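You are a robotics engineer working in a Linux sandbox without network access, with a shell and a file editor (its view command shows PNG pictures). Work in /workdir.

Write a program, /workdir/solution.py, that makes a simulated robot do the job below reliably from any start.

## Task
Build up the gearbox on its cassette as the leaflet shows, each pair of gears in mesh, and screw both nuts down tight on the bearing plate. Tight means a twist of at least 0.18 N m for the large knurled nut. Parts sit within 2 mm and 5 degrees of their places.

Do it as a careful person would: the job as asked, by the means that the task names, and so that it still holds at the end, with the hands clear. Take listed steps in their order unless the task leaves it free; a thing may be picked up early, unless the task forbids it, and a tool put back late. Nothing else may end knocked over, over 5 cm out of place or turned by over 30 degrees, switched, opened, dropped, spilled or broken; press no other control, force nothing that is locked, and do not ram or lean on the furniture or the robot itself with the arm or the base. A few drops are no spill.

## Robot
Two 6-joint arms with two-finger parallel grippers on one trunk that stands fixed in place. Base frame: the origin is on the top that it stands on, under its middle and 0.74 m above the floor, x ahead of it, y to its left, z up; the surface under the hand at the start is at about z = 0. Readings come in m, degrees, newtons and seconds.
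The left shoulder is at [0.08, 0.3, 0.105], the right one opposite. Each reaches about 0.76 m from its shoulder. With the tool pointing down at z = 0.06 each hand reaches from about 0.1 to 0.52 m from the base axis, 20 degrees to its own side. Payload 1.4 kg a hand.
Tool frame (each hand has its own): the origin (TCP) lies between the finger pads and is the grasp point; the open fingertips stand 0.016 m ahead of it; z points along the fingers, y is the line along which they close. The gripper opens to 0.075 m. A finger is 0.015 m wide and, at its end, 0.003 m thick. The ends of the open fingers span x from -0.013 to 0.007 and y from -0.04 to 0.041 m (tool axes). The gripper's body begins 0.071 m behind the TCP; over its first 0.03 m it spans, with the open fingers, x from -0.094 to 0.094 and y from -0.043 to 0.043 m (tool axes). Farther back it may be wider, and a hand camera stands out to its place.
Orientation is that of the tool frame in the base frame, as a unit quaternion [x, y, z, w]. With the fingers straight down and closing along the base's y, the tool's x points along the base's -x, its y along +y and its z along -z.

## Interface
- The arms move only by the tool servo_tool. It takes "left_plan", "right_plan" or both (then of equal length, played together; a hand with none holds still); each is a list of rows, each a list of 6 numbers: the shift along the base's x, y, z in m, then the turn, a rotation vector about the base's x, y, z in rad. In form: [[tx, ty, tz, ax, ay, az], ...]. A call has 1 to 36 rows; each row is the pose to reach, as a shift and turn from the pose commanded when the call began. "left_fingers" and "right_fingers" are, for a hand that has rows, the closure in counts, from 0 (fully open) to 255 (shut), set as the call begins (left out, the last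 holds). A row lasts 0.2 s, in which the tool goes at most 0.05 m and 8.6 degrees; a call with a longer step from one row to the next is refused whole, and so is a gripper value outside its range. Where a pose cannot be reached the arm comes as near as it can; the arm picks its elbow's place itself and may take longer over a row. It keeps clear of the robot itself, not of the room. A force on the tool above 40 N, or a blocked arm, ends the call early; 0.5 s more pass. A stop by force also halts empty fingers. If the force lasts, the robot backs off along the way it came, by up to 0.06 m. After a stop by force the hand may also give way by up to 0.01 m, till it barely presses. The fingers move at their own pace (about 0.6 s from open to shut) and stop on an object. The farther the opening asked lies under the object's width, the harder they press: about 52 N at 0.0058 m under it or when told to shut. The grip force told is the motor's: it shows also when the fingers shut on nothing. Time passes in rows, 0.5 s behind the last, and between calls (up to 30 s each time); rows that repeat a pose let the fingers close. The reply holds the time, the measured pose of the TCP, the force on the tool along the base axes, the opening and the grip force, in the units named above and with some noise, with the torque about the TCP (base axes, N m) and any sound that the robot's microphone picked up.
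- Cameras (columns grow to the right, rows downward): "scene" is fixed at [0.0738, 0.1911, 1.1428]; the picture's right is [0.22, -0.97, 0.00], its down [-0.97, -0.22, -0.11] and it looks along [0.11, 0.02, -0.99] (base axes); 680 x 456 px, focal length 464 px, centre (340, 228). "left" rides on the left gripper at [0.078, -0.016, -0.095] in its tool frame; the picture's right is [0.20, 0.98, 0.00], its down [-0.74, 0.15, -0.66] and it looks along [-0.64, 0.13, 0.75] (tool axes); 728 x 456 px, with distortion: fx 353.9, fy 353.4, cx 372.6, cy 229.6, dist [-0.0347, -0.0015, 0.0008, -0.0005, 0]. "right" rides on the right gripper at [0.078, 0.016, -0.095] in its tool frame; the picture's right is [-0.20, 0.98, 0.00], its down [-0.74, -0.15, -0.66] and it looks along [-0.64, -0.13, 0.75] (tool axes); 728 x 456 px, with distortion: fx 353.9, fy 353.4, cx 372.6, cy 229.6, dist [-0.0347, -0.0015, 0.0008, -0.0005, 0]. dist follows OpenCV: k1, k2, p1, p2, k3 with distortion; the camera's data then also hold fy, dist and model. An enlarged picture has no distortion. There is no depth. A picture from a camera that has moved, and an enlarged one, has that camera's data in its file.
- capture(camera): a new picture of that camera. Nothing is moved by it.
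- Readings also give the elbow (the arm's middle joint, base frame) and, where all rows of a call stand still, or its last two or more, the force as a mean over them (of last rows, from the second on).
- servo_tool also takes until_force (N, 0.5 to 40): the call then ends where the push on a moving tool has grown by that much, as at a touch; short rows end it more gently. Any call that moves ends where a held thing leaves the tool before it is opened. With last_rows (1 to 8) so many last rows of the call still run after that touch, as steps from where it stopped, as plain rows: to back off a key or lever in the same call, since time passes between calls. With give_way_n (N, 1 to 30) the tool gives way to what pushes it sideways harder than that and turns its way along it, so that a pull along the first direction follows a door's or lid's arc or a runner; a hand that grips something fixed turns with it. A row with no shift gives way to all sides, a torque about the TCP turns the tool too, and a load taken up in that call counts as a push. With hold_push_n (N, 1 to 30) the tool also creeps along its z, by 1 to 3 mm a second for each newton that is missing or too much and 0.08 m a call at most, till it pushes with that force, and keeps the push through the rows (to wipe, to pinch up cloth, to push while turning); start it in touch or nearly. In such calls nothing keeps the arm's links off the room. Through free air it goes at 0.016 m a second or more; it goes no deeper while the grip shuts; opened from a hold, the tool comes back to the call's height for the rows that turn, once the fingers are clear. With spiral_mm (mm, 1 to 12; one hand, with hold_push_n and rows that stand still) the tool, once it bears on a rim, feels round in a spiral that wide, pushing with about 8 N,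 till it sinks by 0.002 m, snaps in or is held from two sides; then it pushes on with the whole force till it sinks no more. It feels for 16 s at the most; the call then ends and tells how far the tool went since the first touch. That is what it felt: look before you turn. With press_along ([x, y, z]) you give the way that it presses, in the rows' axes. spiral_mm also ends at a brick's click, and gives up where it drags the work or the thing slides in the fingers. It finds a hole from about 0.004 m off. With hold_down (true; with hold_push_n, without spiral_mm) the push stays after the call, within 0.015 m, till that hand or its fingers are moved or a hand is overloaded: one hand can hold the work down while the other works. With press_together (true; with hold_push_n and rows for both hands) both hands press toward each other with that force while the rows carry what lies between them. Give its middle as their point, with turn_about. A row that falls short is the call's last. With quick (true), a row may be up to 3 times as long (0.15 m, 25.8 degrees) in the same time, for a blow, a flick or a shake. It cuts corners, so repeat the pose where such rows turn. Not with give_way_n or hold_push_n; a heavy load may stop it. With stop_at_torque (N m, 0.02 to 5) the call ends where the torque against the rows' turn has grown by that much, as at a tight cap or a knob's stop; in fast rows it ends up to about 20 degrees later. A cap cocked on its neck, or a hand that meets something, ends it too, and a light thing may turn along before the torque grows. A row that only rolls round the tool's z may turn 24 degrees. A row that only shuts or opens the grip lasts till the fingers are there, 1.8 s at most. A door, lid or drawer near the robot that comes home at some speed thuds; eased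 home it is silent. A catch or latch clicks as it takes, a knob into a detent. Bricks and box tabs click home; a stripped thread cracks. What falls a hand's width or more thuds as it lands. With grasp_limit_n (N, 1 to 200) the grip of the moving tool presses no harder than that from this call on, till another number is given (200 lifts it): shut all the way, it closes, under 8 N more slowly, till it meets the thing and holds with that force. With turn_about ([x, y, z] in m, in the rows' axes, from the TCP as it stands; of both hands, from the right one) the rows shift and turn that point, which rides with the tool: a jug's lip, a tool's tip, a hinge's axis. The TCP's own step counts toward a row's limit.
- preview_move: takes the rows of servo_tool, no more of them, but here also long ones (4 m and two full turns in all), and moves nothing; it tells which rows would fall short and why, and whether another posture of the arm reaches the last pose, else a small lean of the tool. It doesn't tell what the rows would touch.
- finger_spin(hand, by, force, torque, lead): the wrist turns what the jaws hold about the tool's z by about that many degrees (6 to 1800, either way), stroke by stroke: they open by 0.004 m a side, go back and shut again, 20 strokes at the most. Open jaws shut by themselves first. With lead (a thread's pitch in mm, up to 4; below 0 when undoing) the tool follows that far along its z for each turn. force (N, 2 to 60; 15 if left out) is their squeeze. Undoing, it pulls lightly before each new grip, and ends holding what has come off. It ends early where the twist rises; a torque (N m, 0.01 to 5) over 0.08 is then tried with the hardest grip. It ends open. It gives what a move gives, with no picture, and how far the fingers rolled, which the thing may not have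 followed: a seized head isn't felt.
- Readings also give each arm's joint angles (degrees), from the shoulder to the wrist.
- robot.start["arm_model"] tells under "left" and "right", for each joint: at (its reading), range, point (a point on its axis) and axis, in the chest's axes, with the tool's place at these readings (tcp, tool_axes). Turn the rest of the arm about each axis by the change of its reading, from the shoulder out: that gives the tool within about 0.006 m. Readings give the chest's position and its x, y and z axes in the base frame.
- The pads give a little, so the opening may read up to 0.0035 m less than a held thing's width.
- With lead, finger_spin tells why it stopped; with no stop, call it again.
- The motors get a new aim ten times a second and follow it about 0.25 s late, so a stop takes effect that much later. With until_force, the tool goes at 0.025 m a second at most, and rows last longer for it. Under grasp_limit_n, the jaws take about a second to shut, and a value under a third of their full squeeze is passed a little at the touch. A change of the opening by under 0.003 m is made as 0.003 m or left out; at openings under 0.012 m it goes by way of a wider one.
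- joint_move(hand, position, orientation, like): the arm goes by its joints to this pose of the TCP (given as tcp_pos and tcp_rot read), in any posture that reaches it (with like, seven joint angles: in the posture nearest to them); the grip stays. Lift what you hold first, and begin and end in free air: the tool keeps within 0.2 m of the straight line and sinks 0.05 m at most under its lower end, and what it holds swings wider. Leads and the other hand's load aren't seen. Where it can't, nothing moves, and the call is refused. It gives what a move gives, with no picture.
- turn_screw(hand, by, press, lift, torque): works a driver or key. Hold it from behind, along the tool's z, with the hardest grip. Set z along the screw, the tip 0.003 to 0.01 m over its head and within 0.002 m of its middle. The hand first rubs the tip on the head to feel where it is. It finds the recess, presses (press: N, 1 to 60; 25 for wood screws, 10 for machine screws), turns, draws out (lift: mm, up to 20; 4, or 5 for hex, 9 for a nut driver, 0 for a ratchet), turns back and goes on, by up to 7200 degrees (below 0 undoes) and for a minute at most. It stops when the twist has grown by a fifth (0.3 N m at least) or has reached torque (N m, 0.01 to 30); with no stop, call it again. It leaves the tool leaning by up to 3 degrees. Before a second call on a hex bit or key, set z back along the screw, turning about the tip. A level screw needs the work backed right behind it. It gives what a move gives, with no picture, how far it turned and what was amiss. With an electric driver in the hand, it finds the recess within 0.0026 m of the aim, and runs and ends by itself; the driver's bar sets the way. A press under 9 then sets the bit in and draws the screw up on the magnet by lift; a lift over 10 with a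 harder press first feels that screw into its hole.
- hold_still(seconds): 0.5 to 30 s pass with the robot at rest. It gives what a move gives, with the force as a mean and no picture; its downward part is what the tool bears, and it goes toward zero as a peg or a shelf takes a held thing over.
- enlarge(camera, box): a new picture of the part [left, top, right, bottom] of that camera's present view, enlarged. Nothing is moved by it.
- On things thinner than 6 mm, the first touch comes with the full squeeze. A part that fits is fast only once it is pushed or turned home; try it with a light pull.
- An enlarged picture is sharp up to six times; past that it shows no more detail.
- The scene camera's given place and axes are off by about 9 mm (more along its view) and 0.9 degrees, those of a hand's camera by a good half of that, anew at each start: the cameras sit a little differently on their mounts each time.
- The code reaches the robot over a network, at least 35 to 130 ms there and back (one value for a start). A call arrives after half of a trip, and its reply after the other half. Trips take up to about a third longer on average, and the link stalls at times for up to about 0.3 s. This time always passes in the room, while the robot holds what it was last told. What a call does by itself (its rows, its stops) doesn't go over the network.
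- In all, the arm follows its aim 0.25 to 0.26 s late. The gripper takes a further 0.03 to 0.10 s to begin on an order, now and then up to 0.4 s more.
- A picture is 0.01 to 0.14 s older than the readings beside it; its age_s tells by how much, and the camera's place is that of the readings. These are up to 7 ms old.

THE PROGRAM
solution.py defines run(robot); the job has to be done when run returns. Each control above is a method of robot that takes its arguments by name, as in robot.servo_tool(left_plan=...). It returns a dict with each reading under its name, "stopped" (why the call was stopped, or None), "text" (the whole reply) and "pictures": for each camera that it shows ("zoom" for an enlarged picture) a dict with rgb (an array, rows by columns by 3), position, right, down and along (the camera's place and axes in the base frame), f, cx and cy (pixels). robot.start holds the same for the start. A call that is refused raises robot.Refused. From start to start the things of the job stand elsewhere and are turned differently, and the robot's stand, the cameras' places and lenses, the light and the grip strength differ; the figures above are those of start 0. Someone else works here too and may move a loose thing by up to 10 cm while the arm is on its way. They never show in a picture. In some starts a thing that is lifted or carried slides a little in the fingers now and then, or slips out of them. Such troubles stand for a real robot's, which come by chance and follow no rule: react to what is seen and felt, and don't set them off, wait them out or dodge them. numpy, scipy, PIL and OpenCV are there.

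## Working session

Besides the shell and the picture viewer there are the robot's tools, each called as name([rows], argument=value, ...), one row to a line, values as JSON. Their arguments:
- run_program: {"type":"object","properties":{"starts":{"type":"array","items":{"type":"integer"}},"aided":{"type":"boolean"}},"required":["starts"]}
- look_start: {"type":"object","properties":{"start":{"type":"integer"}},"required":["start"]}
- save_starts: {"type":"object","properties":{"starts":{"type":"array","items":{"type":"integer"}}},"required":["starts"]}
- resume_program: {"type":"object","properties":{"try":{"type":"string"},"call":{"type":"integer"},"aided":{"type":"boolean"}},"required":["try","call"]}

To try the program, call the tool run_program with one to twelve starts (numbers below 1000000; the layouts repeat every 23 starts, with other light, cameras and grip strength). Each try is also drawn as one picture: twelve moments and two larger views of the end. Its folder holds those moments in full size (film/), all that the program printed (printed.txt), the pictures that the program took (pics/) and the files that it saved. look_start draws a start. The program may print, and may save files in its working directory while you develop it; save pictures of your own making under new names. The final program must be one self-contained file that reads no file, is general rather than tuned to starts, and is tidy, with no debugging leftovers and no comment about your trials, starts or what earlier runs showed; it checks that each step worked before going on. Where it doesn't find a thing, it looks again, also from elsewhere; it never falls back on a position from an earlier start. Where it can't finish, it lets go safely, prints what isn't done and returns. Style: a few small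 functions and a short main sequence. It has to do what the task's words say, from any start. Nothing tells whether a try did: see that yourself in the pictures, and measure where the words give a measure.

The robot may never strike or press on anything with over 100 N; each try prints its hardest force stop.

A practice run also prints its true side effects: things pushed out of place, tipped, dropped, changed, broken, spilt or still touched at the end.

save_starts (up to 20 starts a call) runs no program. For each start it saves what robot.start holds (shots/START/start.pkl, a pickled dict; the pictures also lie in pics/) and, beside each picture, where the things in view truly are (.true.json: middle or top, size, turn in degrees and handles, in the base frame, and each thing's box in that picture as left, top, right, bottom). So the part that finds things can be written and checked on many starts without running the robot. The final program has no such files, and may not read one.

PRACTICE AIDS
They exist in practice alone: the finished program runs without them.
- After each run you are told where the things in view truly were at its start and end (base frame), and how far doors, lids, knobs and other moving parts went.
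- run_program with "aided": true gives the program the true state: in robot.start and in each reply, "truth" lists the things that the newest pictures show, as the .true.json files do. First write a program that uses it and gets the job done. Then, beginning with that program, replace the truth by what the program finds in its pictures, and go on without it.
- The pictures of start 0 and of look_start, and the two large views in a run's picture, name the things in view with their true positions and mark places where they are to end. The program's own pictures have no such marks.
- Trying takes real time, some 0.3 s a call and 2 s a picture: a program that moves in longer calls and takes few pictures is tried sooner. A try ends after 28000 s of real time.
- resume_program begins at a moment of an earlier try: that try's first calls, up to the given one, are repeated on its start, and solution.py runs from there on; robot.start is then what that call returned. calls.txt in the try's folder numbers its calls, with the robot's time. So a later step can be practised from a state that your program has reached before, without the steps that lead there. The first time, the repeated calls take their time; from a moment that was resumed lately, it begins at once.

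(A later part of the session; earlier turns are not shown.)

```bash
cd /workdir && ls runs/ | grep 049; cat runs/049_start177/log.txt | cut -c1-170 | head -150
```

```text
049_start154
049_start156
049_start158
049_start159
049_start177
049_start181
049_start200
049_start223
049_start246
049_start269
mount left 0.83 [ 3.02 -4.23 -8.16  0.33  0.14 -0.12]
  t5.6 l [296.5 304.  515.2] err [ 3.16  2.41 -3.64  0.24  1.23  0.23] F [ 0.7 -0.8 -0.7] w75.0 g 0.1  
mount right 0.78 [-1.72 -9.55 -0.16 -0.06  0.08  0.04]
  t11.1 r [ 293.6 -300.4  517.1] err [ 0.26  1.19 -1.74  0.    0.9  -0.14] F [0.3 0.3 0.3] w75.0 g 0.0  
===== survey call 4 t 11.1 cpu 1
route 0 61
  t18.7 l [342.8 351.6 236. ] err [ 0.4   0.89  1.94  1.45 -0.73 -0.46] F [ 0.  -1.  -0.5] w0.0 g 43.3 {'left_fingers': 255} 
spot 0.36 0.0 [0.49 0.3  0.  ] -91.67281022472471
spot 0.36 0.0 [0.49 0.29 0.  ] 88.37609621619514
spot 0.21 0.0 [ 0.19  0.21 -0.01] 175.27095323367848
spot 0.22 0.09 [ 0.19  0.22 -0.  ] -5.489138661167197
spot 0.34 0.0 [ 0.48  0.47 -0.02] 88.5294492949091
spot 0.33 0.04 [ 0.48  0.47 -0.02] -90.88458091084082
route 3 98
  t27.6 l [267.4 244.7 179.1] err [-2.1  -0.19 -1.38 -0.4   0.48  0.56] F [-0.6  0.7 -0.9] w0.0 g 43.1 {'left_fingers': 255} 
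  t33.2 l [296.8 120.8 212.5] err [-0.69  2.11  3.42 -0.91  0.09  0.38] F [ 0.4 -0.1  0.2] w0.0 g 42.9 {'left_fingers': 255} 
spot 0.26 0.0 [0.2  0.34 0.  ] 178.40924864329065
spot 0.26 0.06 [0.2  0.34 0.01] -2.0275485860654254
spot 0.81 0.41 [ 0.24 -0.28 -0.02] -92.62813904796045
route 0 64
  t42.2 l [298.  300.5 508.7] err [ 1.98  2.14 -6.66  0.37  1.51  0.25] F [ 1.3 -1.5 -1.7] w0.0 g 42.9  
  t43.4 l [293.2 299.7 516.1] err [ 1.56 -0.01 -5.83  0.37  1.22  0.13] F [ 0.  -0.5 -1.1] w0.0 g 43.0  
route 0 49
  t49.2 r [ 232.7 -275.4  328.5] err [ 0.44  1.89  2.74  1.46 -0.01  0.09] F [ 0.7 -0.3  0.8] w0.0 g 43.1 {'right_fingers': 255} 
sighting 0.87 [ 59.28 -49.56 105.84  81.18  37.39 -87.31] [ 26.45 -15.12   5.02  -0.98  -0.94   3.48]
  solved 0.02 [-0.1 -0.   0.   0.  -0.4  0.4  0.   0.   0.   0.  -0.  -0.  -0.   0.   0.  -0.  -0.1  0.1 -0.   0.  -0.   0.1  0.2 -0. ]
route 0 84
  t56.8 r [ 253.33 -311.72  193.62] err [-0.27  0.02  0.26 -0.78 -0.11  0.29] F [ 0.2  0.8 -0.7] w0.0 g 42.5 {'right_fingers': 255} 
  t60.4 r [ 285.72 -420.85  226.39] err [-1.9   1.54 -0.31 -1.09  0.44  0.54] F [-0.5  0.8  0.8] w0.0 g 42.9 {'right_fingers': 255} 
sighting 0.86 [-64.23  -9.04 109.29  77.82 -50.71  48.15] [ -6.28 -18.31  -9.7   -2.56  -0.05  -0.01]
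  solved 0.07 [ 0.  -0.1 -0.   0.7 -0.5  0.7  0.   0.5 -0.   0.1  0.2  0.   0.   0.3 -0.  -0.2  0.4  0.1  0.   0.   0.   0.2 -0.5  0. ]
route 0 80
  t67.9 r [ 317.33 -331.6   184.71] err [-2.12 -0.28 -1.24  0.14 -0.21 -0.54] F [-2.2 -1.3 -2.1] w0.0 g 42.8 {'right_fingers': 255} 
  t71.7 r [ 381.05 -221.81  249.45] err [-2.02 -1.43 -0.83  0.79 -0.05 -0.39] F [-1.5 -0.9 -2. ] w0.0 g 43.0 {'right_fingers': 255} 
sighting 0.89 [  31.1    -1.54   85.2    80.38   22.36 -108.6 ] [-0.55 -0.37 -1.37 -0.4   0.41  0.43]
  solved 0.37 [-0.  -0.1 -0.1  0.6 -0.5  0.8  0.   0.3  0.2  0.3  0.1  0.  -0.1  0.1 -0.1 -0.4  0.1  0.1  0.  -0.   0.2  0.3 -0.7  0. ]
route 0 75
  t78.8 r [ 252.5  -291.04  212.11] err [-1.56 -1.29 -0.59 -0.76  0.42  0.22] F [1.3 1.  1.7] w0.0 g 43.4 {'right_fingers': 255} 
  t81.8 r [ 257.55 -287.5   234.9 ] err [-1.19 -0.82  0.85 -0.9   0.64  0.02] F [0.2 0.1 1.3] w0.0 g 43.5 {'right_fingers': 255} 
sighting 0.81 [-32.15 -48.12 124.93  61.4  -28.8   65.21] [-0.15 -0.71  0.71 -0.23 -0.19 -0.01]
  solved 0.36 [-0.  -0.1 -0.3  0.6 -0.4  0.8 -0.   0.2  0.4  0.3 -0.1 -0.   0.   0.3 -0.2 -0.5  0.2  0.1  0.   0.   0.3  0.3 -0.7 -0. ]
route 0 17
  t85.6 r [ 322.54 -349.26  223.88] err [-3.09  2.03 -2.19  0.09 -0.31  0.25] F [-1.6 -0.2 -1.6] w0.0 g 42.8 {'right_fingers': 255} 
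sighting 0.87 [-27.13  -9.57  94.48  83.32 -11.19  90.37] [-0.76  1.39 -0.27  0.25 -0.03  0.35]
  solved 0.47 [-0.  -0.1 -0.1  0.4 -0.4  1.   0.   0.2  0.4  0.7 -0.  -0.   0.1  0.3 -0.3 -0.6 -0.1  0.1  0.  -0.   0.3  0.2 -0.9  0. ]
route 0 20
  t89.6 r [ 249.65 -208.65  214.88] err [ 0.91  0.16 -0.23 -0.2   0.55  0.15] F [1.5 0.4 1.5] w0.0 g 42.9 {'right_fingers': 255} 
sighting 0.77 [ 37.53 -43.52 121.48  67.24  29.99 107.06] [ 1.61 -0.8   1.25  0.15 -0.42 -0.12]
  solved 0.6 [-0.  -0.1 -0.2  0.4 -0.5  0.9  0.   0.2  0.5  0.5 -0.3  0.   0.4  0.2 -0.3 -0.4  0.   0.1 -0.  -0.   0.2  0.  -0.8 -0. ]
route 0 56
  t96.6 r [ 255.96 -367.17  259.34] err [-0.88 -0.5  -0.36 -0.05 -0.03 -0.13] F [-0.5  0.1  0.8] w0.0 g 43.1 {'right_fingers': 255} 
  t98.0 r [ 261.57 -370.96  265.27] err [-1.26 -0.12 -2.76  0.15  0.07 -0.35] F [-0.2  0.7 -0.5] w0.0 g 43.0 {'right_fingers': 255} 
sighting 0.82 [ -13.79  -39.81  108.73   72.51   -6.73 -109.61] [ 1.   -0.8   0.24 -0.24 -0.32  0.09]
  solved 0.63 [-0.  -0.  -0.2  0.3 -0.5  0.9 -0.   0.2  0.6  0.7 -0.3 -0.   0.3  0.3 -0.3 -0.5 -0.   0.1 -0.   0.   0.4  0.1 -0.8 -0. ]
route 0 65
  t105.0 r [ 225.33 -274.62  271.89] err [ 0.55 -0.4  -1.9  -0.25 -0.02  0.46] F [ 0.1 -1.4  0.2] w0.0 g 43.1 {'right_fingers': 255} 
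  t107.2 r [ 244.59 -273.94  293.07] err [ 1.28  0.13 -2.43 -0.21  0.19  0.31] F [-0.7 -0.7 -1. ] w0.0 g 43.3 {'right_fingers': 255} 
sighting 0.81 [ -4.33 -40.81 101.46  81.61   1.53 105.55] [-0.27  0.16 -0.41  0.18  0.36  0.09]
  solved 0.63 [-0.  -0.  -0.4  0.4 -0.5  0.9  0.   0.2  0.7  0.6 -0.4  0.   0.3  0.3 -0.4 -0.6 -0.   0.1  0.  -0.   0.2  0.1 -0.8  0. ]
route 0 14
  t110.8 r [ 333.37 -186.2   214.73] err [-1.5   1.04 -0.83  0.28  0.61 -0.13] F [-0.6 -1.1 -0.8] w0.0 g 43.4 {'right_fingers': 255} 
sighting 0.79 [ 27.19  -8.68  93.92  77.81  23.7  105.24] [ 0.24 -0.63 -0.02 -0.13  0.08  0.14]
  solved 0.62 [-0.  -0.  -0.4  0.4 -0.5  0.9 -0.   0.2  0.7  0.6 -0.5  0.   0.3  0.3 -0.3 -0.6 -0.   0.1 -0.  -0.   0.2  0.1 -0.8 -0. ]
route 0 68
  t117.8 r [ 275.38 -219.37  188.54] err [ 0.2   2.25  0.57  0.76  0.22 -0.54] F [ 0.1 -0.6  0.6] w0.0 g 43.0 {'right_fingers': 255} 
  t120.4 r [ 288.81 -195.09  191.33] err [-0.24  1.99 -0.38  0.88  0.42 -0.54] F [0.5 0.8 0.8] w0.0 g 43.1 {'right_fingers': 255} 
sighting 0.88 [ 57.76 -11.63 115.06  73.3   41.07 -77.57] [-0.32  0.54  1.21 -0.08 -0.35  0.17]
  solved 0.66 [ 0.  -0.1 -0.4  0.4 -0.5  0.9  0.   0.2  0.7  0.7 -0.7 -0.   0.4  0.2 -0.2 -0.6 -0.1  0.1  0.  -0.   0.3  0.1 -0.8  0. ]
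route 0 55
  t129.4 r [ 231.47 -236.83  176.71] err [-0.14 -1.02 -3.62 -0.76  0.55  0.62] F [ 0.   0.5 -2.6] w0.0 g 43.1 {'right_fingers': 255} 
  t131.4 r [ 240.63 -225.31  196.51] err [-0.52 -0.79 -4.3  -0.72  0.51  0.66] F [-0.4 -0.3 -1.4] w0.0 g 43.5 {'right_fingers': 255} 
sighting 0.81 [  7.81 -17.4  103.37  82.24  -5.39  41.11] [ 0.03  0.46 -0.46  0.1   0.02 -0.28]
  solved 0.66 [ 0.  -0.1 -0.4  0.4 -0.5  0.9 -0.   0.2  0.7  0.7 -0.8 -0.   0.3  0.2 -0.3 -0.6 -0.   0.1  0.  -0.   0.3  0.1 -0.9  0. ]
leaflet 0.7214727856024273 [ 0.46 -0.22  0.  ]
route 0 38
  t138.9 r [ 246.32 -318.04  250.53] err [ 0.03  0.16 -0.14 -0.29  0.69  0.38] F [ 0.4 -1.3  1.6] w0.0 g 43.4 {'right_fingers': 255} 
view 0 [-52.17 -45.91 121.74  79.68 -38.4   99.96]
  options [('OUTPUT_SHAFT', 0, 0.06), ('INPUT_SHAFT', 0, 0.05), ('NUT', 0, 0.04), ('BEARING', 0, 0.04)] 28
  options [('INPUT_SHAFT', 0, 0.77), ('NUT', 0, 0.38), ('yellowIN', 0, 0.36), ('OUTPUT_SHAFT', 0, 0.35)] 29
  options [('yellowOUT', 0, 0.8), ('blueOUT', 0, 0.61), ('whiteOUT', 0, 0.6), ('redOUT', 0, 0.59)] 30
  identified yellowOUT 0.8 [ 187.89 -633.99   -1.39] 1.0
  options [('yellowOUT', 0, 0.37), ('NUT', 0, 0.37), ('INPUT_SHAFT', 0, 0.36), ('redOUT', 0, 0.34)] 31
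  options [('blueOUT', 0, 0.75), ('redOUT', 0, 0.6), ('yellowOUT', 0, 0.47), ('whiteOUT', 0, 0.44)] 32
  identified blueOUT 0.75 [ 291.49 -678.6    -0.17] 1.0
  options [('blueIN', 0, 0.85), ('yellowIN', 0, 0.68), ('redIN', 0, 0.51), ('BEARING', 0, 0.49)] 33
  identified blueIN 0.85 [ 155.65 -171.81   -1.86] 1.0
  options [('PLATE', 0, 0.94), ('BLOCK', 0, 0.57), ('OUTPUT_SHAFT', 92, 0.38), ('INPUT_SHAFT', 97, 0.36)] 34
  identified PLATE 0.94 [ 321.96 -513.23   -0.13] 1.0
  options [('redIN', 0, 0.83), ('yellowIN', 0, 0.68), ('blueIN', 0, 0.58), ('BEARING', 0, 0.53)] 35
  identified redIN 0.83 [ 241.67 -116.9    -1.58] 1.0
  options [('NUT', 0, 0.75), ('yellowIN', 0, 0.31), ('redIN', 0, 0.25), ('blueIN', 0, 0.24)] 36
  identified NUT 0.75 [ 372.18 -370.18    0.69] 1.0
  options [('OUTPUT_SHAFT', 0, 0.1), ('NUT', 0, 0.1), ('INPUT_SHAFT', 0, 0.08)] 37
  options [('yellowIN', 0, 0.84), ('redIN', 0, 0.64), ('blueIN', 0, 0.52), ('BEARING', 0, 0.44)] 38
  identified yellowIN 0.84 [327.21 -41.48   1.53] 1.0
  options [('OUTPUT_SHAFT', 0, 0.84), ('BLOCK', 0, 0.82), ('OUTPUT_SHAFT', 92, 0.31), ('NUT', 0, 0.3)] 39
  identified OUTPUT_SHAFT 0.84 [ 375.5  -187.13    4.13] 1.0
  identified BLOCK 0.82 [ 370.78 -160.5    -0.08] 1.0
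route 0 27
  t154.4 r [279.89 -52.99 316.66] err [-2.89 -1.28 -1.25 -0.04  0.82 -0.29] F [-2.1 -1.1 -2.7] w0.0 g 43.4 {'right_fingers': 255} 
view 1 [ 23.93  -6.13  84.31  75.05 -36.31  98.27]
  options [('INPUT_SHAFT', 0, 0.83), ('NUT', 0, 0.37), ('OUTPUT_SHAFT', 0, 0.36), ('yellowIN', 0, 0.33)] 41
  options [('OUTPUT_SHAFT', 0, 0.05), ('NUT', 0, 0.04), ('INPUT_SHAFT', 0, 0.03)] 42
  options [('NUT', 0, 0.07), ('OUTPUT_SHAFT', 0, 0.05), ('INPUT_SHAFT', 0, 0.04)] 43
  options [('BEARING', 0, 0.84), ('yellowIN', 0, 0.45), ('redIN', 0, 0.41), ('NUT', 0, 0.36)] 44
  identified BEARING 0.84 [389.16  90.11   2.86] 1.0
  options [('BLOCK', 0, 0.72), ('INPUT_SHAFT', 97, 0.35), ('OUTPUT_SHAFT', 0, 0.27), ('NUT', 0, 0.25)] 45
  identified BLOCK 0.72 [311.64 206.36  -0.39] 1.0
  options [('BLOCK', 0, 0.54), ('redIN', 0, 0.35), ('yellowIN', 0, 0.33), ('NUT', 0, 0.32)] 46
route 0 63
  t168.1 r [ 189.9  -559.14  279.96] err [ 4.15  0.11 -2.79  0.55 -0.71  0.1 ] F [2.  0.1 1.7] w0.0 g 42.5 {'right_fingers': 255} 
view 2 [ -32.97  -14.36  100.33   76.65   44.36 -109.32]
  options [('NUT', 0, 0.18), ('INPUT_SHAFT', 97, 0.11), ('INPUT_SHAFT', 0, 0.11), ('OUTPUT_SHAFT', 0, 0.09)] 48
  options [('BEARING', 0, 0.8), ('yellowIN', 0, 0.51), ('blueIN', 0, 0.34), ('NUT', 0, 0.26)] 49
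  identified BEARING 0.8 [ 129.83 -470.4     3.84] 1.0
  options [('NUT', 0, 0.79), ('yellowIN', 0, 0.32), ('blueIN', 0, 0.25), ('BEARING', 0, 0.23)] 50
  identified NUT 0.79 [  15.49 -415.46    0.33] 1.0
  options [('redOUT', 0, 0.88), ('blueIN', 0, 0.66), ('yellowOUT', 0, 0.55), ('yellowIN', 0, 0.51)] 51
  identified redOUT 0.88 [ 194.73 -471.75   -2.56] 1.0
route 0 12
  t174.1 r [ 173.34 -535.64  201.64] err [ 1.79 -2.05  0.48 -0.42 -0.29 -0.07] F [ 1.3 -0.5  0.3] w0.0 g 42.9 {'right_fingers': 255} 
view 3 [ -47.17  -15.29  104.14   78.63   12.83 -111.43]
  options [('NUT', 0, 0.18), ('OUTPUT_SHAFT', 0, 0.14)] 53
  options [('whiteOUT', 0, 0.93), ('blueOUT', 0, 0.61), ('redOUT', 0, 0.55), ('yellowOUT', 0, 0.47)] 54
  identified whiteOUT 0.93 [ 152.19 -313.43   -2.3 ] 1.0
  options [('OUTPUT_SHAFT', 0, 0.22), ('INPUT_SHAFT', 0, 0.2), ('BEARING', 0, 0.15), ('NUT', 0, 0.12)] 55
route 0 53
  t183.0 r [ 314.15 -175.55  245.28] err [-0.38 -1.71 -1.36 -0.72 -0.07  0.12] F [-1.7 -0.8 -1.9] w0.0 g 42.8 {'right_fingers': 255} 
view 4 [  0.7   -8.11  95.44  81.91 -29.05  90.05]
  options [('INPUT_SHAFT', 0, 0.79), ('NUT', 0, 0.39), ('OUTPUT_SHAFT', 0, 0.35), ('yellowIN', 0, 0.33)] 57
  options [('OUTPUT_SHAFT', 0, 0.06), ('NUT', 0, 0.05)] 58
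  options [('BLOCK', 0, 0.8), ('OUTPUT_SHAFT', 0, 0.72), ('INPUT_SHAFT', 0, 0.36), ('yellowIN', 0, 0.34)] 59
  identified BLOCK 0.8 [ 369.58 -158.59   -1.03] 1.0
  identified OUTPUT_SHAFT 0.72 [ 374.74 -185.44    2.55] 1.0
route 0 26
  t189.9 r [ 341.07 -497.7   219.92] err [-0.16  4.09 -1.34  0.58  0.05 -0.06] F [ 0.3  2.2 -1.2] w0.0 g 43.2 {'right_fingers': 255} 
view 5 [-54.53   8.2   83.16  77.65 -27.4   71.63]
  options [('PLATE', 0, 0.66), ('OUTPUT_SHAFT', 0, 0.54), ('INPUT_SHAFT', 0, 0.44), ('INPUT_SHAFT', 97, 0.3)] 61
route 0 86
  t200.2 r [ 312.9  -294.27  196.89] err [-0.24  0.87 -0.72  0.5   0.29 -0.61] F [ 2.1 -0.4  2.1] w0.0 g 43.9 {'right_fingers': 255} 
  t204.6 r [ 301.64 -174.23  248.15] err [ 0.46  1.27 -1.02  0.53  0.77 -0.24] F [0.5 1.6 0.6] w0.0 g 42.5 {'right_fingers': 255} 
view 6 [  53.    -19.87  106.01   71.09   30.49 -101.04]
  options [('INPUT_SHAFT', 0, 0.61), ('OUTPUT_SHAFT', 0, 0.37), ('redIN', 0, 0.2), ('yellowIN', 0, 0.19)] 63
  options [('BEARING', 0, 0.07), ('NUT', 0, 0.06), ('INPUT_SHAFT', 0, 0.05), ('OUTPUT_SHAFT', 0, 0.05)] 64
  options [('INPUT_SHAFT', 97, 0.49), ('OUTPUT_SHAFT', 0, 0.41), ('INPUT_SHAFT', 0, 0.33), ('BEARING', 0, 0.0)] 65
  options [('BLOCK', 0, 0.47), ('INPUT_SHAFT', 97, 0.41), ('yellowIN', 0, 0.31), ('PLATE', 0, 0.22)] 66
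  options [('OUTPUT_SHAFT', 0, 0.82), ('BLOCK', 0, 0.81), ('INPUT_SHAFT', 0, 0.4), ('INPUT_SHAFT', 97, 0.28)] 67
  identified OUTPUT_SHAFT 0.82 [ 375.08 -186.06    2.57] 1.0
  identified BLOCK 0.81 [ 370.07 -159.27   -0.86] 1.0
route 0 71
```

```bash
cd /workdir && grep -n "INPUT_SHAFT', 0, 0\.[6-9]\|identified INPUT\|SETBACK\|=====\|^choose\|rummage.*True" runs/049_start177/log.txt | cut -c1-170 | head -90; cat dev/h.py; cat src/c_parts.py
```

```text
5:===== survey call 4 t 11.1 cpu 1
79:  options [('INPUT_SHAFT', 0, 0.77), ('NUT', 0, 0.38), ('yellowIN', 0, 0.36), ('OUTPUT_SHAFT', 0, 0.35)] 29
102:  options [('INPUT_SHAFT', 0, 0.83), ('NUT', 0, 0.37), ('OUTPUT_SHAFT', 0, 0.36), ('yellowIN', 0, 0.33)] 41
130:  options [('INPUT_SHAFT', 0, 0.79), ('NUT', 0, 0.39), ('OUTPUT_SHAFT', 0, 0.35), ('yellowIN', 0, 0.33)] 57
143:  options [('INPUT_SHAFT', 0, 0.61), ('OUTPUT_SHAFT', 0, 0.37), ('redIN', 0, 0.2), ('yellowIN', 0, 0.19)] 63
154:  options [('INPUT_SHAFT', 0, 0.83), ('NUT', 0, 0.42), ('BLOCK', 0, 0.36), ('redIN', 0, 0.34)] 69
155:  identified INPUT_SHAFT 0.83 [   0.85 -166.46    1.5 ] 1.0
160:===== bearing call 108 t 221.2 cpu 64
161:choose bearing right cost 2.0 lean 10 placed
195:===== bearing call 134 t 263.2 cpu 71
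196:choose bearing right cost 1.1 lean 0 placed
204:SETBACK the part is not where it was
205:choose bearing right cost 1.1 lean 10 placed
243:===== input shaft call 193 t 312.5 cpu 80
244:choose input shaft right cost 0.4 lean 10 placed
292:  rummage 0.34 tilt 90 [ 293.96 -340.9    14.47] True 115
305:  rummage 0.35 tilt 108 [ 294.88 -284.55   20.74] True 127
307:  rummage 0.38 tilt 90 [ 295.55 -261.64   13.71] True 129
318:  rummage 0.36 tilt 92 [ 297.63 -299.18    8.68] True 140
319:  rummage 0.37 tilt 92 [ 297.44 -297.72   10.  ] True 141
321:  rummage 0.35 tilt 87 [ 296.92 -311.08   13.94] True 143
340:  rummage 0.37 tilt 109 [ 203.16 -272.66   25.48] True 160
342:  rummage 0.35 tilt 89 [ 200.4  -317.41   17.7 ] True 162
370:  rummage 0.35 tilt 92 [ 296.22 -277.43    8.65] True 182
371:  rummage 0.36 tilt 90 [ 295.77 -273.57   11.  ] True 183
372:  rummage 0.34 tilt 89 [ 295.25 -275.41   13.49] True 184
373:  rummage 0.36 tilt 92 [ 295.66 -316.58   11.8 ] True 185
402:  rummage 0.47 tilt 89 [ 243.58 -382.57   13.31] True 211
544:SETBACK the part was not found
551:  rummage 0.51 tilt 89 [ 448.58 -385.42   13.63] True 297
552:  rummage 0.49 tilt 91 [ 448.86 -399.67   11.33] True 298
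556:  rummage 0.57 tilt 110 [ 493.03 -413.86   24.45] True 302
560:  rummage 0.36 tilt 109 [ 198.47 -321.29   20.64] True 307
584:  rummage 0.46 tilt 92 [ 451.03 -396.43   10.14] True 329
585:  rummage 0.33 tilt 108 [ 480.84 -423.54   18.08] True 330
586:  rummage 0.37 tilt 90 [ 292.49 -319.71   18.77] True 332
587:  rummage 0.40 tilt 89 [ 292.51 -328.86   18.97] True 333
589:  rummage 0.41 tilt 89 [ 292.28 -339.56   19.78] True 335
590:  rummage 0.35 tilt 86 [ 292.17 -310.8    19.57] True 336
591:  rummage 0.53 tilt 90 [ 238.37 -384.7    23.06] True 337
604:  rummage 0.40 tilt 104 [ 491.19 -409.59   24.49] True 350
622:  rummage 0.28 tilt 88 [ 336.97 -533.53   17.2 ] True 368
623:  rummage 0.30 tilt 87 [ 321.47 -543.36   19.81] True 369
626:  rummage 0.29 tilt 87 [ 317.4  -546.03   18.83] True 372
645:  rummage 0.36 tilt 109 [ 294.12 -304.23   22.79] True 390
683:  rummage 0.37 tilt 108 [ 199.82 -271.67   23.3 ] True 422
684:  rummage 0.36 tilt 89 [ 294.8  -329.45   18.98] True 423
697:  rummage 0.46 tilt 87 [ 438.94 -401.57   25.1 ] True 436
699:  rummage 0.45 tilt 58 [ 460.56 -422.32   29.93] True 438
700:  rummage 0.44 tilt 85 [ 439.12 -416.21   23.9 ] True 439
702:  rummage 0.47 tilt 84 [ 439.86 -401.5    24.17] True 441
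707:  rummage 0.45 tilt 89 [ 236.77 -384.06   21.32] True 447
708:  rummage 0.47 tilt 90 [ 286.37 -314.32   29.71] True 448
813:SETBACK the part was not found
823:  rummage 0.52 tilt 92 [ 229.95 -203.65   13.41] True 523
836:  rummage 0.38 tilt 89 [ 299.38 -318.33   15.81] True 537
839:  rummage 0.38 tilt 88 [ 299.22 -326.8    18.23] True 540
870:  rummage 0.38 tilt 92 [ 212.73 -266.2    17.16] True 571
874:  rummage 0.67 tilt 64 [ 233.25 -266.21   32.62] True 575
875:choose input shaft right cost 19.5 lean 81 [0.18 0.1 ]
896:SETBACK the right arm was stopped on its way (stopped in row 5 (right hand): the held thing left the tool; the commanded pose is now the measured one)
906:  rummage 0.32 tilt 60 [ 286.7  -274.62   27.27] True 587
907:  rummage 0.32 tilt 60 [ 286.69 -274.46   27.07] True 588
909:  rummage 0.30 tilt 64 [ 287.95 -320.41   23.31] True 590
911:  rummage 0.31 tilt 60 [ 286.62 -274.15   26.66] True 592
920:  rummage 0.31 tilt 88 [ 296.27 -315.8    21.37] True 600
921:  rummage 0.31 tilt 88 [ 291.64 -286.46   20.19] True 601
922:  rummage 0.33 tilt 88 [ 290.42 -262.18   18.28] True 602
923:  rummage 0.34 tilt 86 [ 296.25 -327.98   21.8 ] True 603
924:  rummage 0.32 tilt 64 [ 292.03 -265.6    25.13] True 604
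933:  rummage 0.25 tilt 85 [ 288.16 -284.77   29.1 ] True 613
934:  rummage 0.26 tilt 111 [ 289.29 -277.25   22.68] True 614
936:  rummage 0.37 tilt 90 [ 295.75 -251.1    18.33] True 616
945:  rummage 0.37 tilt 108 [ 201.04 -318.68   21.62] True 625
948:  rummage 0.15 tilt 110 [ 310.81 -390.39   19.13] True 628
949:  rummage 0.30 tilt 87 [ 198.26 -332.94   14.73] True 629
981:  rummage 0.62 tilt 81 [ 196.33 -250.93   21.97] True 658
982:SETBACK no grasp was found
989:  rummage 0.75 tilt 76 [ 194.31 -250.04   22.03] True 665
990:SETBACK no grasp was found
1002:  rummage 0.46 tilt 89 [ 266.79 -383.17   15.3 ] True 677
1003:  rummage 0.71 tilt 73 [ 193.47 -249.21   19.02] True 679
1004:SETBACK no grasp was found
1014:  rummage 0.27 tilt 86 [ 306.94 -486.55   15.88] True 689
1033:  rummage 0.07 tilt 90 [ 311.43 -442.33   15.82] True 708
1042:  rummage 0.49 tilt 88 [ 236.4  -384.17   12.82] True 716
1045:  rummage 0.48 tilt 88 [ 236.19 -384.11   12.64] True 719
1046:  rummage 0.45 tilt 86 [ 230.75 -384.97   14.14] True 720
1050:  rummage 0.44 tilt 88 [ 177.73 -253.06   17.57] True 725
1052:  rummage 0.70 tilt 71 [ 193.65 -251.65   20.17] True 727
import sys,os,pickle,time
sys.path.insert(0,'/workdir')
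import build,glob
def load(extra=()):
    core=sorted(os.path.basename(f) for f in glob.glob('/workdir/src/[a-m]_*.py'))
    os.makedirs('/tmp/off',exist_ok=True); os.chdir('/tmp/off')
    build.build(core+['x_dev.py']+list(extra),out='/tmp/off/sol.py')
    sys.path.insert(0,'/tmp/off')
    import sol
    return sol
class Fake:
    def __init__(s,n): s.start=pickle.load(open('/workdir/shots/%d/start.pkl'%(n if n<40 else n%23),'rb'))
    def preview_move(s,**k): Fake.previews=getattr(Fake,'previews',0)+1; return dict(text='')
import cv2,json,numpy as np
def kept(S,run):
    K,more=pickle.load(open('/workdir/runs/%s/kept.pkl'%run,'rb'))
    files=sorted(glob.glob('/workdir/runs/%s/pics/*_zoom.png'%run),key=lambda f:int(f.split('/')[-1].split('_')[0]))
    for k in K: k['file']=files[k['n']-1]
    return K,more
def pic(S,k):
    j=json.load(open(k['file'][:-3]+'json')); j['rgb']=cv2.imread(k['file'])[...,::-1].copy()
    p=S.Picture(j); p.pose=k['pose']; p.free=cv2.imdecode(k['free'],0); return p
RUNS=['028_start4','028_start16','029_start3','029_start8','029_start13','029_start21','029_start35','029_start38']
TRUTH=pickle.load(open('/workdir/dev/truths.pkl','rb'))
def bench_of(S,run):
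    K,more=kept(S,run); n=int(run.split('start')[1]); b=S.Bench(Fake(n)); b.cassette=more['K']
    for a,(e,m,s) in zip(b.arms,more['arms']): a.errors,a.mount,a.sightings=e,m,s
    arms={a.name:a for a in b.arms}
    for k in K: k['pose']=arms[k['arm']].tool(k['q'])@arms[k['arm']].mount
    return b,K,TRUTH[n%23]
def state(S,run,call=None):
    n=int(run.split('start')[1]); fs=sorted(glob.glob('/workdir/runs/%s/state_*.pkl'%run),key=lambda f:int(f.split('_')[-1][:-4]))
    return S.restore(fs[0] if call is None else '/workdir/runs/%s/state_%d.pkl'%(run,call),Fake(n))
from b_vision import *


# ---------------------------------------------------------------- the things of the job (mm)
# The cassette's frame lies on the table between the seats, with x toward the green post.

SEAT = {'input': -23, 'output': 23}
POSTS, POST_TOP, STUD_TOP, PITCH = (-66, 74), 107, 126.5, 1.25
BASE_TOP, SEAT_FLOOR, BAR_TOP, SHAFT_FOOT, SHAFT_TOP = 9, 18, 23.5, 8.7, 118

# Colours as logarithms against the table's: red over green, blue over green, brightness.
COLOUR = dict(white=(-.15, .28, .3), yellow=(0, -.85, .35), red=(.85, .23, -.65), blue=(-.55, .9, -.25),
              green=(-1, -.25, .1), orange=(.55, 0, -.35), brass=(0, -.4, 0), dark=(0, .1, -.9), wood=(0, -.05, -.1))


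CASSETTE = Shape(
    rods=[rod for x in POSTS for rod in ((x, 0, 8.9, BAR_TOP, POST_TOP), (x, 0, 3.85, POST_TOP, 125))],
    boxes=[(-92, 100, -50, 50, 2.4, BASE_TOP), (-79, 87, -26, 26, BASE_TOP, BAR_TOP)],
    rings=[(x, 0, r, z) for x in POSTS for r, z in ((8.9, BAR_TOP), (8.9, POST_TOP), (2.9, STUD_TOP))]
    + [(x, 0, 17.2, BAR_TOP) for x in SEAT.values()] + [(x, y, 7.2, 9.5) for x in (-80, 88) for y in (-39, 39)],
    paths=[outline(-92, 100, -50, 50, 2.4), outline(-80.3, 88.3, -27.2, 27.2, BASE_TOP),
           outline(-79, 87, -26, 26, BAR_TOP)],
    step=1.6)
BEARING = Shape(
    rods=[(0, 0, 16, 0, 9.6)], rings=[(0, 0, 15.9, 9.5)] + [(0, 0, r, z) for r in (13.27, 8.5, 5.9) for z in (0, 10)],
    step=.7, marks=[((0, 0, 11, z), 'orange') for z in (0, 10)], tilts=[90])
INPUT_SHAFT = Shape(
    rods=[(0, 0, 5.9, 1.5, 19), (0, 0, 11.1, 31, 40.5), (0, 0, 7.4, 40.5, 96.3), (0, 0, 5.9, 96.3, 107.5)],
    cores=[(0, 0, 15, 19, 29)],
    rings=[(0, 0, r, z)
           for r, z in ((5.9, 1.5), (11.1, 35), (11.1, 40.5), (7.4, 40.5), (7.4, 96.3), (5.9, 97.8), (4.4, 109))],
    marks=[((0, 0, 7.4, 70), 'dark'), ((0, 0, 11.1, 38), 'white')], tilts=[96.7], slender=True)
OUTPUT_SHAFT = Shape(
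    rods=[(0, 0, 10.7, 19, 22), (0, 0, 8.4, 22, 96.4), (0, 0, 5.9, 96.4, 107.5)], cores=[(0, 0, 5.9, 0, 19)],
    rings=[(0, 0, r, z) for r, z in ((10.7, 19), (10.7, 22), (8.4, 22), (8.4, 96.4), (5.9, 97.8), (4.4, 109))],
    marks=[((0, 0, 8.4, 70), 'wood')], tilts=[91.8], slender=True)
PLATE = Shape(
    boxes=[(-80, 88, -20, 20, 0, 12)],
    rings=[(x, 0, r, 12) for x in SEAT.values() for r in (6.1, 9.4)] + [(x, 0, 4.3, 12) for x in POSTS],
    paths=[outline(-80, 88, -20, 20, 12)] + [[(x, -20, 12), (x, 20, 12)] for x in (44, 56)],
    marks=[((50, 0, 4, 12), 'green')])
NUT = Shape(
    rods=[(0, 0, 11.7, 2, 15)], cores=[(0, 0, 13, 0, 2)],
    rings=[(0, 0, 11.7, 15), (0, 0, 4.5, 15), (0, 0, 13, 0), (0, 0, 4.5, 0)],
    step=.7, marks=[((0, 0, 8, z), 'brass') for z in (0, 15)], tilts=[93, 180])
BLOCK = Shape(boxes=[(-52, 52, -22, 22, 0, 24)], paths=[outline(-52, 52, -22, 22, z) for z in (0, 24)],
              marks=[((0, 0, 10, 24), 'wood')])
LEAFLET = Shape(boxes=[(-220, 220, 0, 10, 0, 330)], step=4,
                paths=[[(-210, 0, 250), (-210, 0, 0), (210, 0, 0), (210, 0, 250)]])
LEANING = pose(rot([-.62, 0, 0]))  # as a leaflet stands
STAND = Shape(cores=[(0, 0, 50, 0, 1200)] + [(60, y, *size) for y in (-300, 300) for size in ((40, 0, 60), (70, 60, 140))],
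              boxes=[(20, 96, y - 102, y + 102, 0, 20) for y in (-300, 300)])
TABLE = Shape(boxes=[(-2000, 2000, -2000, 2000, -500, 0)])


def gear_shape(teeth, hub, bore, colour):
    return Shape(rods=[(0, 0, hub, 9, 18.6)], cores=[(0, 0, teeth + 2, 0, 9)], step=.7,
                 rings=[(0, 0, teeth - 2.5, 9), (0, 0, hub, 18.5), (0, 0, bore, 19),
                        (0, 0, teeth - 3, 0), (0, 0, bore + .4, 0)],
                 marks=[((0, 0, hub - 2.5, 19), colour)], tilts=[90, 180])


class Part:
    """A part: its shape, how wide and how low the fingers take it, and its place on the cassette."""

    def __init__(self, name, shape, width, tip, x, z, entry):
        self.name, self.shape, self.width, self.tip = name, shape, width * MM, tip * MM
        self.grips = [(self.width, self.tip),
                      (shape.size()[0], .0045) if 'gear' in name else (self.width, .55 * shape.size()[2])]
        self.place = flat(x * MM, 0, z * MM)
        self.short = max(0, BAR_TOP + .5 - z - tip) * MM  # the fingertips stop it this far above its place
        self.entry = (entry - z) * MM - self.short  # and this far above that it first meets the assembly
        self.pose, self.tumbled, self.set_downs = None, False, 0

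    def choose_grip(self):
        """A short part that has tumbled is taken half way up; a gear then by its teeth instead of its hub."""
        self.tumbled = not (upright(self.pose) or self.shape.slender)
        self.width, self.tip = self.grips[self.tumbled]

    def opening(self):
        """Narrow for a gear, so that its disc stops fingers that come too low."""
        return self.width + (.01 if 'gear' in self.name else .018)


def parts_in_order():
    parts = [Part('bearing', BEARING, 32, 4.5, x, SEAT_FLOOR, BAR_TOP) for x in SEAT.values()]
    parts += [Part('input shaft', INPUT_SHAFT, 15, 76, SEAT['input'], SHAFT_FOOT, 28),
              Part('output shaft', OUTPUT_SHAFT, 17, 76, SEAT['output'], SHAFT_FOOT, 28)]
    for colour, pinion, z in (('white', 13, 30.5), ('yellow', 17, 49.5), ('red', 21, 68.5), ('blue', 24, 87.5)):
        parts.append(Part(colour + ' output gear', gear_shape(46 - pinion, 14.2, 8.95, colour), 28.4, 11,
                          SEAT['output'], z, SHAFT_TOP))
        if colour != 'white':
            parts.append(Part(colour + ' input gear', gear_shape(pinion, 12.65, 7.95, colour), 25.3, 11,
                              SEAT['input'], z, SHAFT_TOP))
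    parts.append(Part('plate', PLATE, 40, 2.5, 0, POST_TOP, STUD_TOP))
    return parts + [Part('nut', NUT, 23.4, 4, x, POST_TOP + 12, STUD_TOP) for x in POSTS]
```

```bash
cd /workdir && ls runs/049_start177 | head -30; ls runs/049_start177/pics | head; cat src/x_dev.py; cat dev/around.py; cat src/b_vision.py
```

```text
calls.txt
film
film.png
kept.pkl
log.txt
pics
printed.txt
solution.py
state_108.pkl
state_1251.pkl
state_1252.pkl
state_134.pkl
state_193.pkl
state_4.pkl
v001_mount.jpg
v002_mount.jpg
v003_take_bearing.jpg
v004_hand_bearing.jpg
v005_hand_bearing.jpg
v006_assembly.jpg
v007_assembly.jpg
v008_seat.jpg
v009_take_bearing.jpg
v010_take_bearing.jpg
v011_hand_bearing.jpg
v012_hand_bearing.jpg
v013_assembly.jpg
v014_assembly.jpg
v015_seat.jpg
v016_take_input_shaft.jpg
000_left.json
000_left.png
000_right.json
000_right.png
000_scene.json
000_scene.png
001_zoom.json
001_zoom.png
004_zoom.json
004_zoom.png
from d_arm import *
import pickle, time
np.set_printoptions(precision=2, suppress=True, linewidth=170)
LOGF = open('log.txt', 'w')
def log(*a):
    print(*a, file=LOGF); LOGF.flush()
def say(*a):
    print(*a); log(*a)
def trace(arm, options=None):
    r = arm.reply
    extra = [l for l in r['text'].split('\n') if not l.startswith(('left_', 'right_', 'chest', 't:', 'truth', 'left joints', 'right joints'))]
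    log('  t%.1f' % r['t'], arm.name[0], arm.tool()[:3, 3] * 1e3, 'err', mmdeg(delta(arm.reading, arm.aim)), 'F', np.array(r[arm.name + '_ft_force']), 'w%.1f' % (arm.width * 1e3),
        'g', r[arm.name + '_grip_force'], options or '', ' | '.join(extra)[:400])
def mmdeg(d): return np.r_[d[:3] * 1e3, d[3:] / DEG]
SHOTS = [0]
def show(tag, picture, *items):
    im = picture.rgb[..., ::-1].copy(); im[picture.free == 0] //= 2
    for k, (shape, W) in enumerate(items):
        for p in picture.edges(shape, W)[1]: cv2.circle(im, (int(round(p[0])), int(round(p[1]))), 1, [(0, 255, 0), (255, 255, 0), (255, 0, 255)][k % 3], -1)
    SHOTS[0] += 1; cv2.putText(im, '%d %s' % (SHOTS[0], tag), (6, 20), 0, .6, (0, 255, 255), 2)
    cv2.imwrite('v%03d_%s.jpg' % (SHOTS[0], tag.replace(' ', '_')), im)
KEPT = []
TAG = ['']
def keep(arm, picture, at, size):
    KEPT.append(dict(n=len(KEPT) + 1, tag=TAG[0], arm=arm.name, q=arm.q, width=arm.width, pose=picture.pose, at=at, size=size, free=cv2.imencode('.png', picture.free)[1]))
    picture.n = len(KEPT)
def dump(name='kept.pkl', **more):
    pickle.dump((KEPT, more), open(name, 'wb'))
def NAMES(shape):
    for n in ('BEARING', 'INPUT_SHAFT', 'OUTPUT_SHAFT', 'PLATE', 'NUT', 'BLOCK'):
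        if globals()[n] is shape: return n
    return shape.marks[0][1] + ('IN' if shape.round[0, 2] < .013 else 'OUT')
class Counted:
    def __init__(s, robot): s.r, s.calls, s.start, s.Refused = robot, 0, robot.start, robot.Refused
    def __getattr__(s, name):
        def call(**kw):
            s.calls += 1; return getattr(s.r, name)(**kw)
        return call
def _named():
    return {id(v): k for k, v in globals().items() if isinstance(v, Shape) or (isinstance(v, type) and k in ('Shape', 'Part', 'Arm', 'Bench', 'Stop', 'Picture'))}
def checkpoint(bench, name):
    robot = bench.arms[0].robot; names = _named(); names[id(robot)] = 'ROBOT'
    class P(pickle.Pickler):
        def persistent_id(s, o): return names.get(id(o))
    for a in bench.arms: a.reply = {k: v for k, v in a.reply.items() if k != 'pictures'}
    with open('state_%d.pkl' % robot.calls, 'wb') as f: P(f).dump(bench)
    log('=====', name, 'call', robot.calls, 't', max(a.reply['t'] for a in bench.arms), 'cpu', round(time.process_time()))
    dump()
def restore(path, robot):
    class U(pickle.Unpickler):
        def persistent_load(s, k): return robot if k == 'ROBOT' else globals()[k]
    return U(open(path, 'rb')).load()
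def resumed(robot):
    run, call, steps = open('/workdir/resume.txt').read().split()
    bench = restore('/workdir/runs/%s/state_%s.pkl' % (run, call), robot); robot.calls = int(call)
    try:
        for _ in range(int(steps)):
            if bench.loose: mount(bench, bench.loose[0])
    except Setback as why: say('STOPPED', why)
    checkpoint(bench, 'END')
def spy(arm):
    if 'truth' not in arm.robot.start: return ''
    r = arm.robot.r.capture(camera=arm.name); arm.robot.calls += 1
    return [(t['centre'][2], t['yaw']) for t in r['truth'] if 'nut' in t['name']]
def mount(bench, part):
    insist(bench, part.name, advance, part); bench.add(part)
import sys,glob; sys.path.insert(0,'/workdir'); import mont
run=sys.argv[1]; calls=[l.split() for l in open('/workdir/runs/%s/calls.txt'%run)]
ens=[int(c[0]) for c in calls if c[3]=='enlarge']
files=sorted(glob.glob('/workdir/runs/%s/pics/*_zoom.png'%run),key=lambda f:int(f.split('/')[-1].split('_')[0]))
print(len(ens),len(files)); fs=[]
for a in map(int,sys.argv[2:]):
    i=next(i for i,n in enumerate(ens) if n>a); fs+=files[i-1:i+4]
mont.montage(fs,'/workdir/view/n1.png',5,.42)
from a_geom import *


# ---------------------------------------------------------------- shapes

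def outline(x0, x1, y0, y1, z):
    return [(x0, y0, z), (x1, y0, z), (x1, y1, z), (x0, y1, z), (x0, y0, z)]


def circle(x, y, r, z, count):
    a = np.arange(count) * 2 * np.pi / count
    return np.c_[x + r * np.cos(a), y + r * np.sin(a), z + 0 * a]


class Shape:
    """A thing's solid, its visible edges and its colours, given in mm.

    rods: upright cylinders (x, y, r, z0, z1); cores: the same, without a sharp outline;
    boxes: (x0, x1, y0, y1, z0, z1); rings: level circles (x, y, r, z); paths: polylines;
    marks: circles, each with its colour; tilts: the angles at which it can lie when it has tumbled;
    slender: from the side it is known by its outline more than by its rings.
    """

    def __init__(self, rods=(), cores=(), boxes=(), rings=(), paths=(), step=1.2, marks=(), tilts=(), slender=False):
        self.slender = slender
        self.rods = np.reshape(rods, (-1, 5)) * MM
        self.round = np.reshape([*rods, *cores], (-1, 5)) * MM
        self.boxes = np.reshape(boxes, (-1, 6)) * MM
        self.marks = [(circle(*ring, 16) * MM, colour) for ring, colour in marks]
        self.rests = [np.eye(4)] + [self.lying(tilt * DEG) for tilt in tilts]
        points, tangents = [np.zeros((0, 3))], [np.zeros((0, 3))]
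        for ring in rings:
            points.append(circle(*ring, int(2 * np.pi * ring[2] / step) + 8))
            tangents.append(np.cross([0, 0, 1], circle(0, 0, 1, 0, len(points[-1]))))
        for path in paths:
            for p, d in zip(path, np.diff(path, axis=0)):
                t = np.linspace(.04, .96, int(norm(d) / step / 1.5) + 2)[:, None]
                points.append(p + t * d)
                tangents.append(0 * t + d / norm(d))
        self.points, self.tangents = np.vstack(points) * MM, np.vstack(tangents)

    def joined(self, other, shift):
        """This shape together with another one that is shifted."""
        both, (x, y, z) = Shape(), shift
        moves = dict(rods=[x, y, 0, z, z], round=[x, y, 0, z, z], boxes=[x, x, y, y, z, z], points=shift, tangents=0)
        for name, move in moves.items():
            setattr(both, name, np.vstack([getattr(self, name), getattr(other, name) + move]))
        return both

    def edges(self, eye):
        """Edge points and their directions, with the rods' outlines as seen from eye."""
        side_on = self.slender and abs(eye[2] - .05) < .45 * norm(eye[:2])
        points, tangents = ([entries[::8 if side_on else 1]] for entries in (self.points, self.tangents))
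        for x, y, r, z0, z1 in self.round if side_on else self.rods:
            toward = np.arctan2(eye[1] - y, eye[0] - x)
            spread = np.arccos(min(1, r / np.hypot(eye[0] - x, eye[1] - y)))
            z = np.arange(z0 + MM, z1 - MM / 2, 2 * MM)
            for a in (toward - spread, toward + spread):
                points.append(np.c_[x + r * np.cos(a) + 0 * z, y + r * np.sin(a) + 0 * z, z])
                tangents.append(np.tile([0, 0, 1.], (len(z), 1)))
        return np.vstack(points), np.vstack(tangents)

    def hides(self, P, eye, grow=-.3 * MM):
        """Which of the points P the solid hides from eye."""
        d, hidden = eye - P + 1e-9, np.zeros(len(P), bool)
        for x, y, r, z0, z1 in self.round:
            o = P[:, :2] - [x, y]
            a, b = (d[:, :2] ** 2).sum(1), (o * d[:, :2]).sum(1)
            root = np.sqrt(np.maximum(b * b - a * ((o * o).sum(1) - (r + grow) ** 2), 0))
            t = np.sort([(z0 - grow - P[:, 2]) / d[:, 2], (z1 + grow - P[:, 2]) / d[:, 2]], 0)
            hidden |= np.maximum((-b - root) / a, t[0]).clip(0) < np.minimum((root - b) / a, t[1]).clip(None, 1)
        for box in self.boxes:
            t = np.sort([(box[::2] - grow - P) / d, (box[1::2] + grow - P) / d], 0)
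            hidden |= t[0].max(1).clip(0) < t[1].min(1).clip(None, 1)
        return hidden

    def distance(self, P):
        """Distance of each point from the solid, zero inside."""
        near = np.full(len(P), np.inf)
        for x, y, r, z0, z1 in self.round:
            side = np.hypot(P[:, 0] - x, P[:, 1] - y) - r
            near = np.minimum(near, np.hypot(side.clip(0), np.maximum(z0 - P[:, 2], P[:, 2] - z1).clip(0)))
        for box in self.boxes:
            near = np.minimum(near, norm(np.maximum(box[::2] - P, P - box[1::2]).clip(0), axis=1))
        return near

    def pieces(self):
        """Points spread over the surface of each cylinder and box."""
        for x, y, r, z0, z1 in self.round:
            yield np.vstack([circle(x, y, r, z, 12) for z in np.linspace(z0, z1, int((z1 - z0) / .02) + 2)])
        for box in self.boxes:
            axes = [np.linspace(lo, hi, int((hi - lo) / .015) + 2) for lo, hi in box.reshape(3, 2)]
            yield np.stack(np.meshgrid(*axes), -1).reshape(-1, 3)

    def hull(self):
        return np.vstack(list(self.pieces()))

    def middle(self):
        return (self.hull().min(0) + self.hull().max(0)) / 2

    def size(self):
        return np.ptp(self.hull(), axis=0)

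    def lying(self, tilt):
        """Its pose when it touches the table at the origin, tilted toward x."""
        R = rot([0, tilt, 0])
        return pose(R, [-R[0] @ self.middle(), 0, -(self.hull() @ R[2]).min()])


FINGER = np.array([(-18, 0, 0), (-6, 0, 16), (5, 0, 16), (5, 2.9, 16), (5.3, 7.6, -11.2), (5.2, 15.6, -30)])
FINGER_BACK = np.array([(-80, 0, -60), (5, 0, -60), (5, 28, -60), (-80, 10, -60)])
PALM = np.array([(x, y, z) for x in (-94, 6) for y in (-48, 48) for z in (-53, -90)])


def both_fingers(points, width):
    return [(points + [0, width / MM / 2, 0]) * [1, side, 1] for side in (1, -1)]


# ---------------------------------------------------------------- pictures

class Picture:
    """An undistorted picture, the camera's pose, and the things that stand in the view."""

    def __init__(self, data):
        self.rgb, self.f, self.centre = data['rgb'], data['f'], np.array([data['cx'], data['cy']])
        self.pose = pose(np.c_[data['right'], data['down'], data['along']], data['position'])
        self.soft = cv2.GaussianBlur(np.sqrt(self.rgb.astype(np.float32) + 10), (0, 0), 1)
        self.free = np.pad(np.ones(np.subtract(self.rgb.shape[:2], 8), np.uint8), 4)
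        self.screens, self.known_slopes = [], {}

    def pixels(self, P):
        X = apply(inv(self.pose), P)
        return self.f * X[..., :2] / X[..., 2:].clip(.005) + self.centre

    def on_plane(self, u, z):
        """The points at height z that the pixels u show."""
        rays = np.c_[(u - self.centre) / self.f, np.ones(len(u))] @ self.pose[:3, :3].T
        return self.pose[:3, 3] + rays * (z - self.pose[2, 3]) / rays[:, 2:].clip(None, -.01)

    def slopes(self, blur):
        if blur not in self.known_slopes:
            soft = cv2.GaussianBlur(self.soft, (0, 0), blur)
            self.known_slopes[blur] = [cv2.Sobel(soft, -1, *axis) / 8 for axis in ((1, 0), (0, 1))]
        return self.known_slopes[blur]

    def blank(self, P, rim=7):
        """Leave out the part of the picture that the convex hull of P covers."""
        P = P[apply(inv(self.pose), P)[:, 2] > .01]
        if len(P):
            hull = cv2.convexHull(self.pixels(P).astype(np.int32))
            cv2.fillConvexPoly(self.free, hull, 0)
            cv2.polylines(self.free, [hull], True, 0, rim)

    def sees(self, P):
        seen = sample(self.free, self.pixels(P)[None])[0] > 0
        for shape, W in self.screens:
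            seen &= ~shape.hides(apply(inv(W), P), (inv(W) @ self.pose)[:3, 3], .5 * MM)
        return seen

    def edges(self, shape, W, all_over=False):
        """A shape's visible edge points at pose W, their pixels and their normals there."""
        eye = (inv(W) @ self.pose)[:3, 3]
        P, D = shape.edges(eye)
        keep = ~shape.hides(P, eye) & (all_over or self.sees(apply(W, P)))
        P, D = apply(W, P[keep]), D[keep] @ W[:3, :3].T
        u = self.pixels(P)
        t = self.pixels(P + 1e-4 * D) - u
        return P, u, t[:, ::-1] * [-1, 1] / (norm(t, axis=1)[:, None] + 1e-12)

    def match(self, u, normal, blur):
        """For each pixel, the way along its normal to the likeliest edge, and how likely that is."""
        reach = int(2.5 * blur) + 3
        k = np.arange(-reach, reach + 1)
        U, along = u[:, None] + k[:, None] * normal[:, None], 1.5 * normal[:, None, ::-1] * [1, -1]
        colour = sum(sample(self.soft, U + i * along) for i in (-1, 0, 1)) / 3
        g = norm(colour[:, 2:] - colour[:, :-2], axis=2)
        a, b, c = g[:, :-2], g[:, 1:-1], g[:, 2:]
        way = k[2:-2] + ((a - c) / (2 * (a - 2 * b + c) - 1e-9)).clip(-.5, .5)
        weight = ((b >= a) & (b > c)) * b * b / (b * b + .25) * np.exp(-way ** 2 / (2 * blur ** 2))
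        best = np.arange(len(u)), weight.argmax(1)
        return way[best], weight[best]


def sample(image, u):
    if not u.size:
        return np.zeros(u.shape[:2] + image.shape[2:])
    u = u.astype(np.float32)
    return cv2.remap(image, u[..., 0], u[..., 1], cv2.INTER_LINEAR)


BLURS = (14, 10, 7, 5, 3.5, 2.5, 1.7, 1.2, 1.2)  # pixels, from a rough fit to a fine one


def fit(pictures, shape, guess, spread, blurs=BLURS[3:]):
    """Move a shape till its edges lie on those in the pictures.

    spread tells how far off guess may be (6 figures, or a covariance). Gives the pose,
    the information that the pictures hold on it, and the share of edges that were found.
    """
    prior = inv(spread if np.ndim(spread) == 2 else np.diag(np.square(spread)))
    W = guess
    for blur in np.repeat(blurs, 2):
        info, pull, weights = np.zeros((6, 6)), np.zeros(6), []
        for picture in pictures:
            P, u, normal = picture.edges(shape, W)
            if len(P) < 10:
                continue
            way, weight = picture.match(u, normal, blur)
            X = apply(inv(picture.pose), P)
            G = np.c_[normal, -(normal * X[:, :2]).sum(1) / X[:, 2]] * picture.f / X[:, 2:] @ picture.pose[:3, :3].T
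            J = np.c_[G, np.cross(P - W[:3, 3], G)]
            info += J.T * weight @ J / (10 * blur ** 2)
            pull += J.T * weight @ way / (10 * blur ** 2)
            weights += list(weight)
        W = nudge(W, np.linalg.solve(info + prior, pull - prior @ delta(W, guess)))
    return W, info, sum(weights) / (len(weights) + 10)


def line_up(pictures, shape, poses, moves, step):
    """How well the shape lines up with the pictures' edges at each of the poses, shifted by each of the moves."""
    scores = np.zeros((len(poses), len(moves)))
    for picture in pictures:
        for W, score in zip(poses, scores):
            P, _, normal = picture.edges(shape, W, all_over=True)
            if len(P) < 10:
                continue
            P, normal = P[::len(P) // 120 + 1], normal[::len(P) // 120 + 1]
            blur = max(1, .7 * step * picture.f / norm(W[:3, 3] - picture.pose[:3, 3]))
            U = picture.pixels(P + moves[:, None])
            gx, gy = (sample(image, U) for image in picture.slopes(round(blur)))
            across = norm(gx * normal[:, :1] + gy * normal[:, 1:], axis=2)
            along = norm(gx * normal[:, 1:] - gy * normal[:, :1], axis=2)
            score += (sample(picture.free, U) * (across - along) / (across + along + .4 / blur)).mean(1)
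    return scores


def slide(pictures, shape, poses, moves, step=.001):
    """The pose that lines up best, among the poses shifted by each of the moves."""
    best_pose, best_move = divmod(line_up(pictures, shape, poses, moves, step).argmax(), len(moves))
    return flat(*moves[best_move]) @ poses[best_pose]


def lattice(reach, step):
    """Shifts on a grid; reach gives its half size along x, y and z."""
    axes = [np.arange(-r, r + step / 2, step) for r in reach]
    return np.stack(np.meshgrid(*axes), -1).reshape(-1, 3)
```

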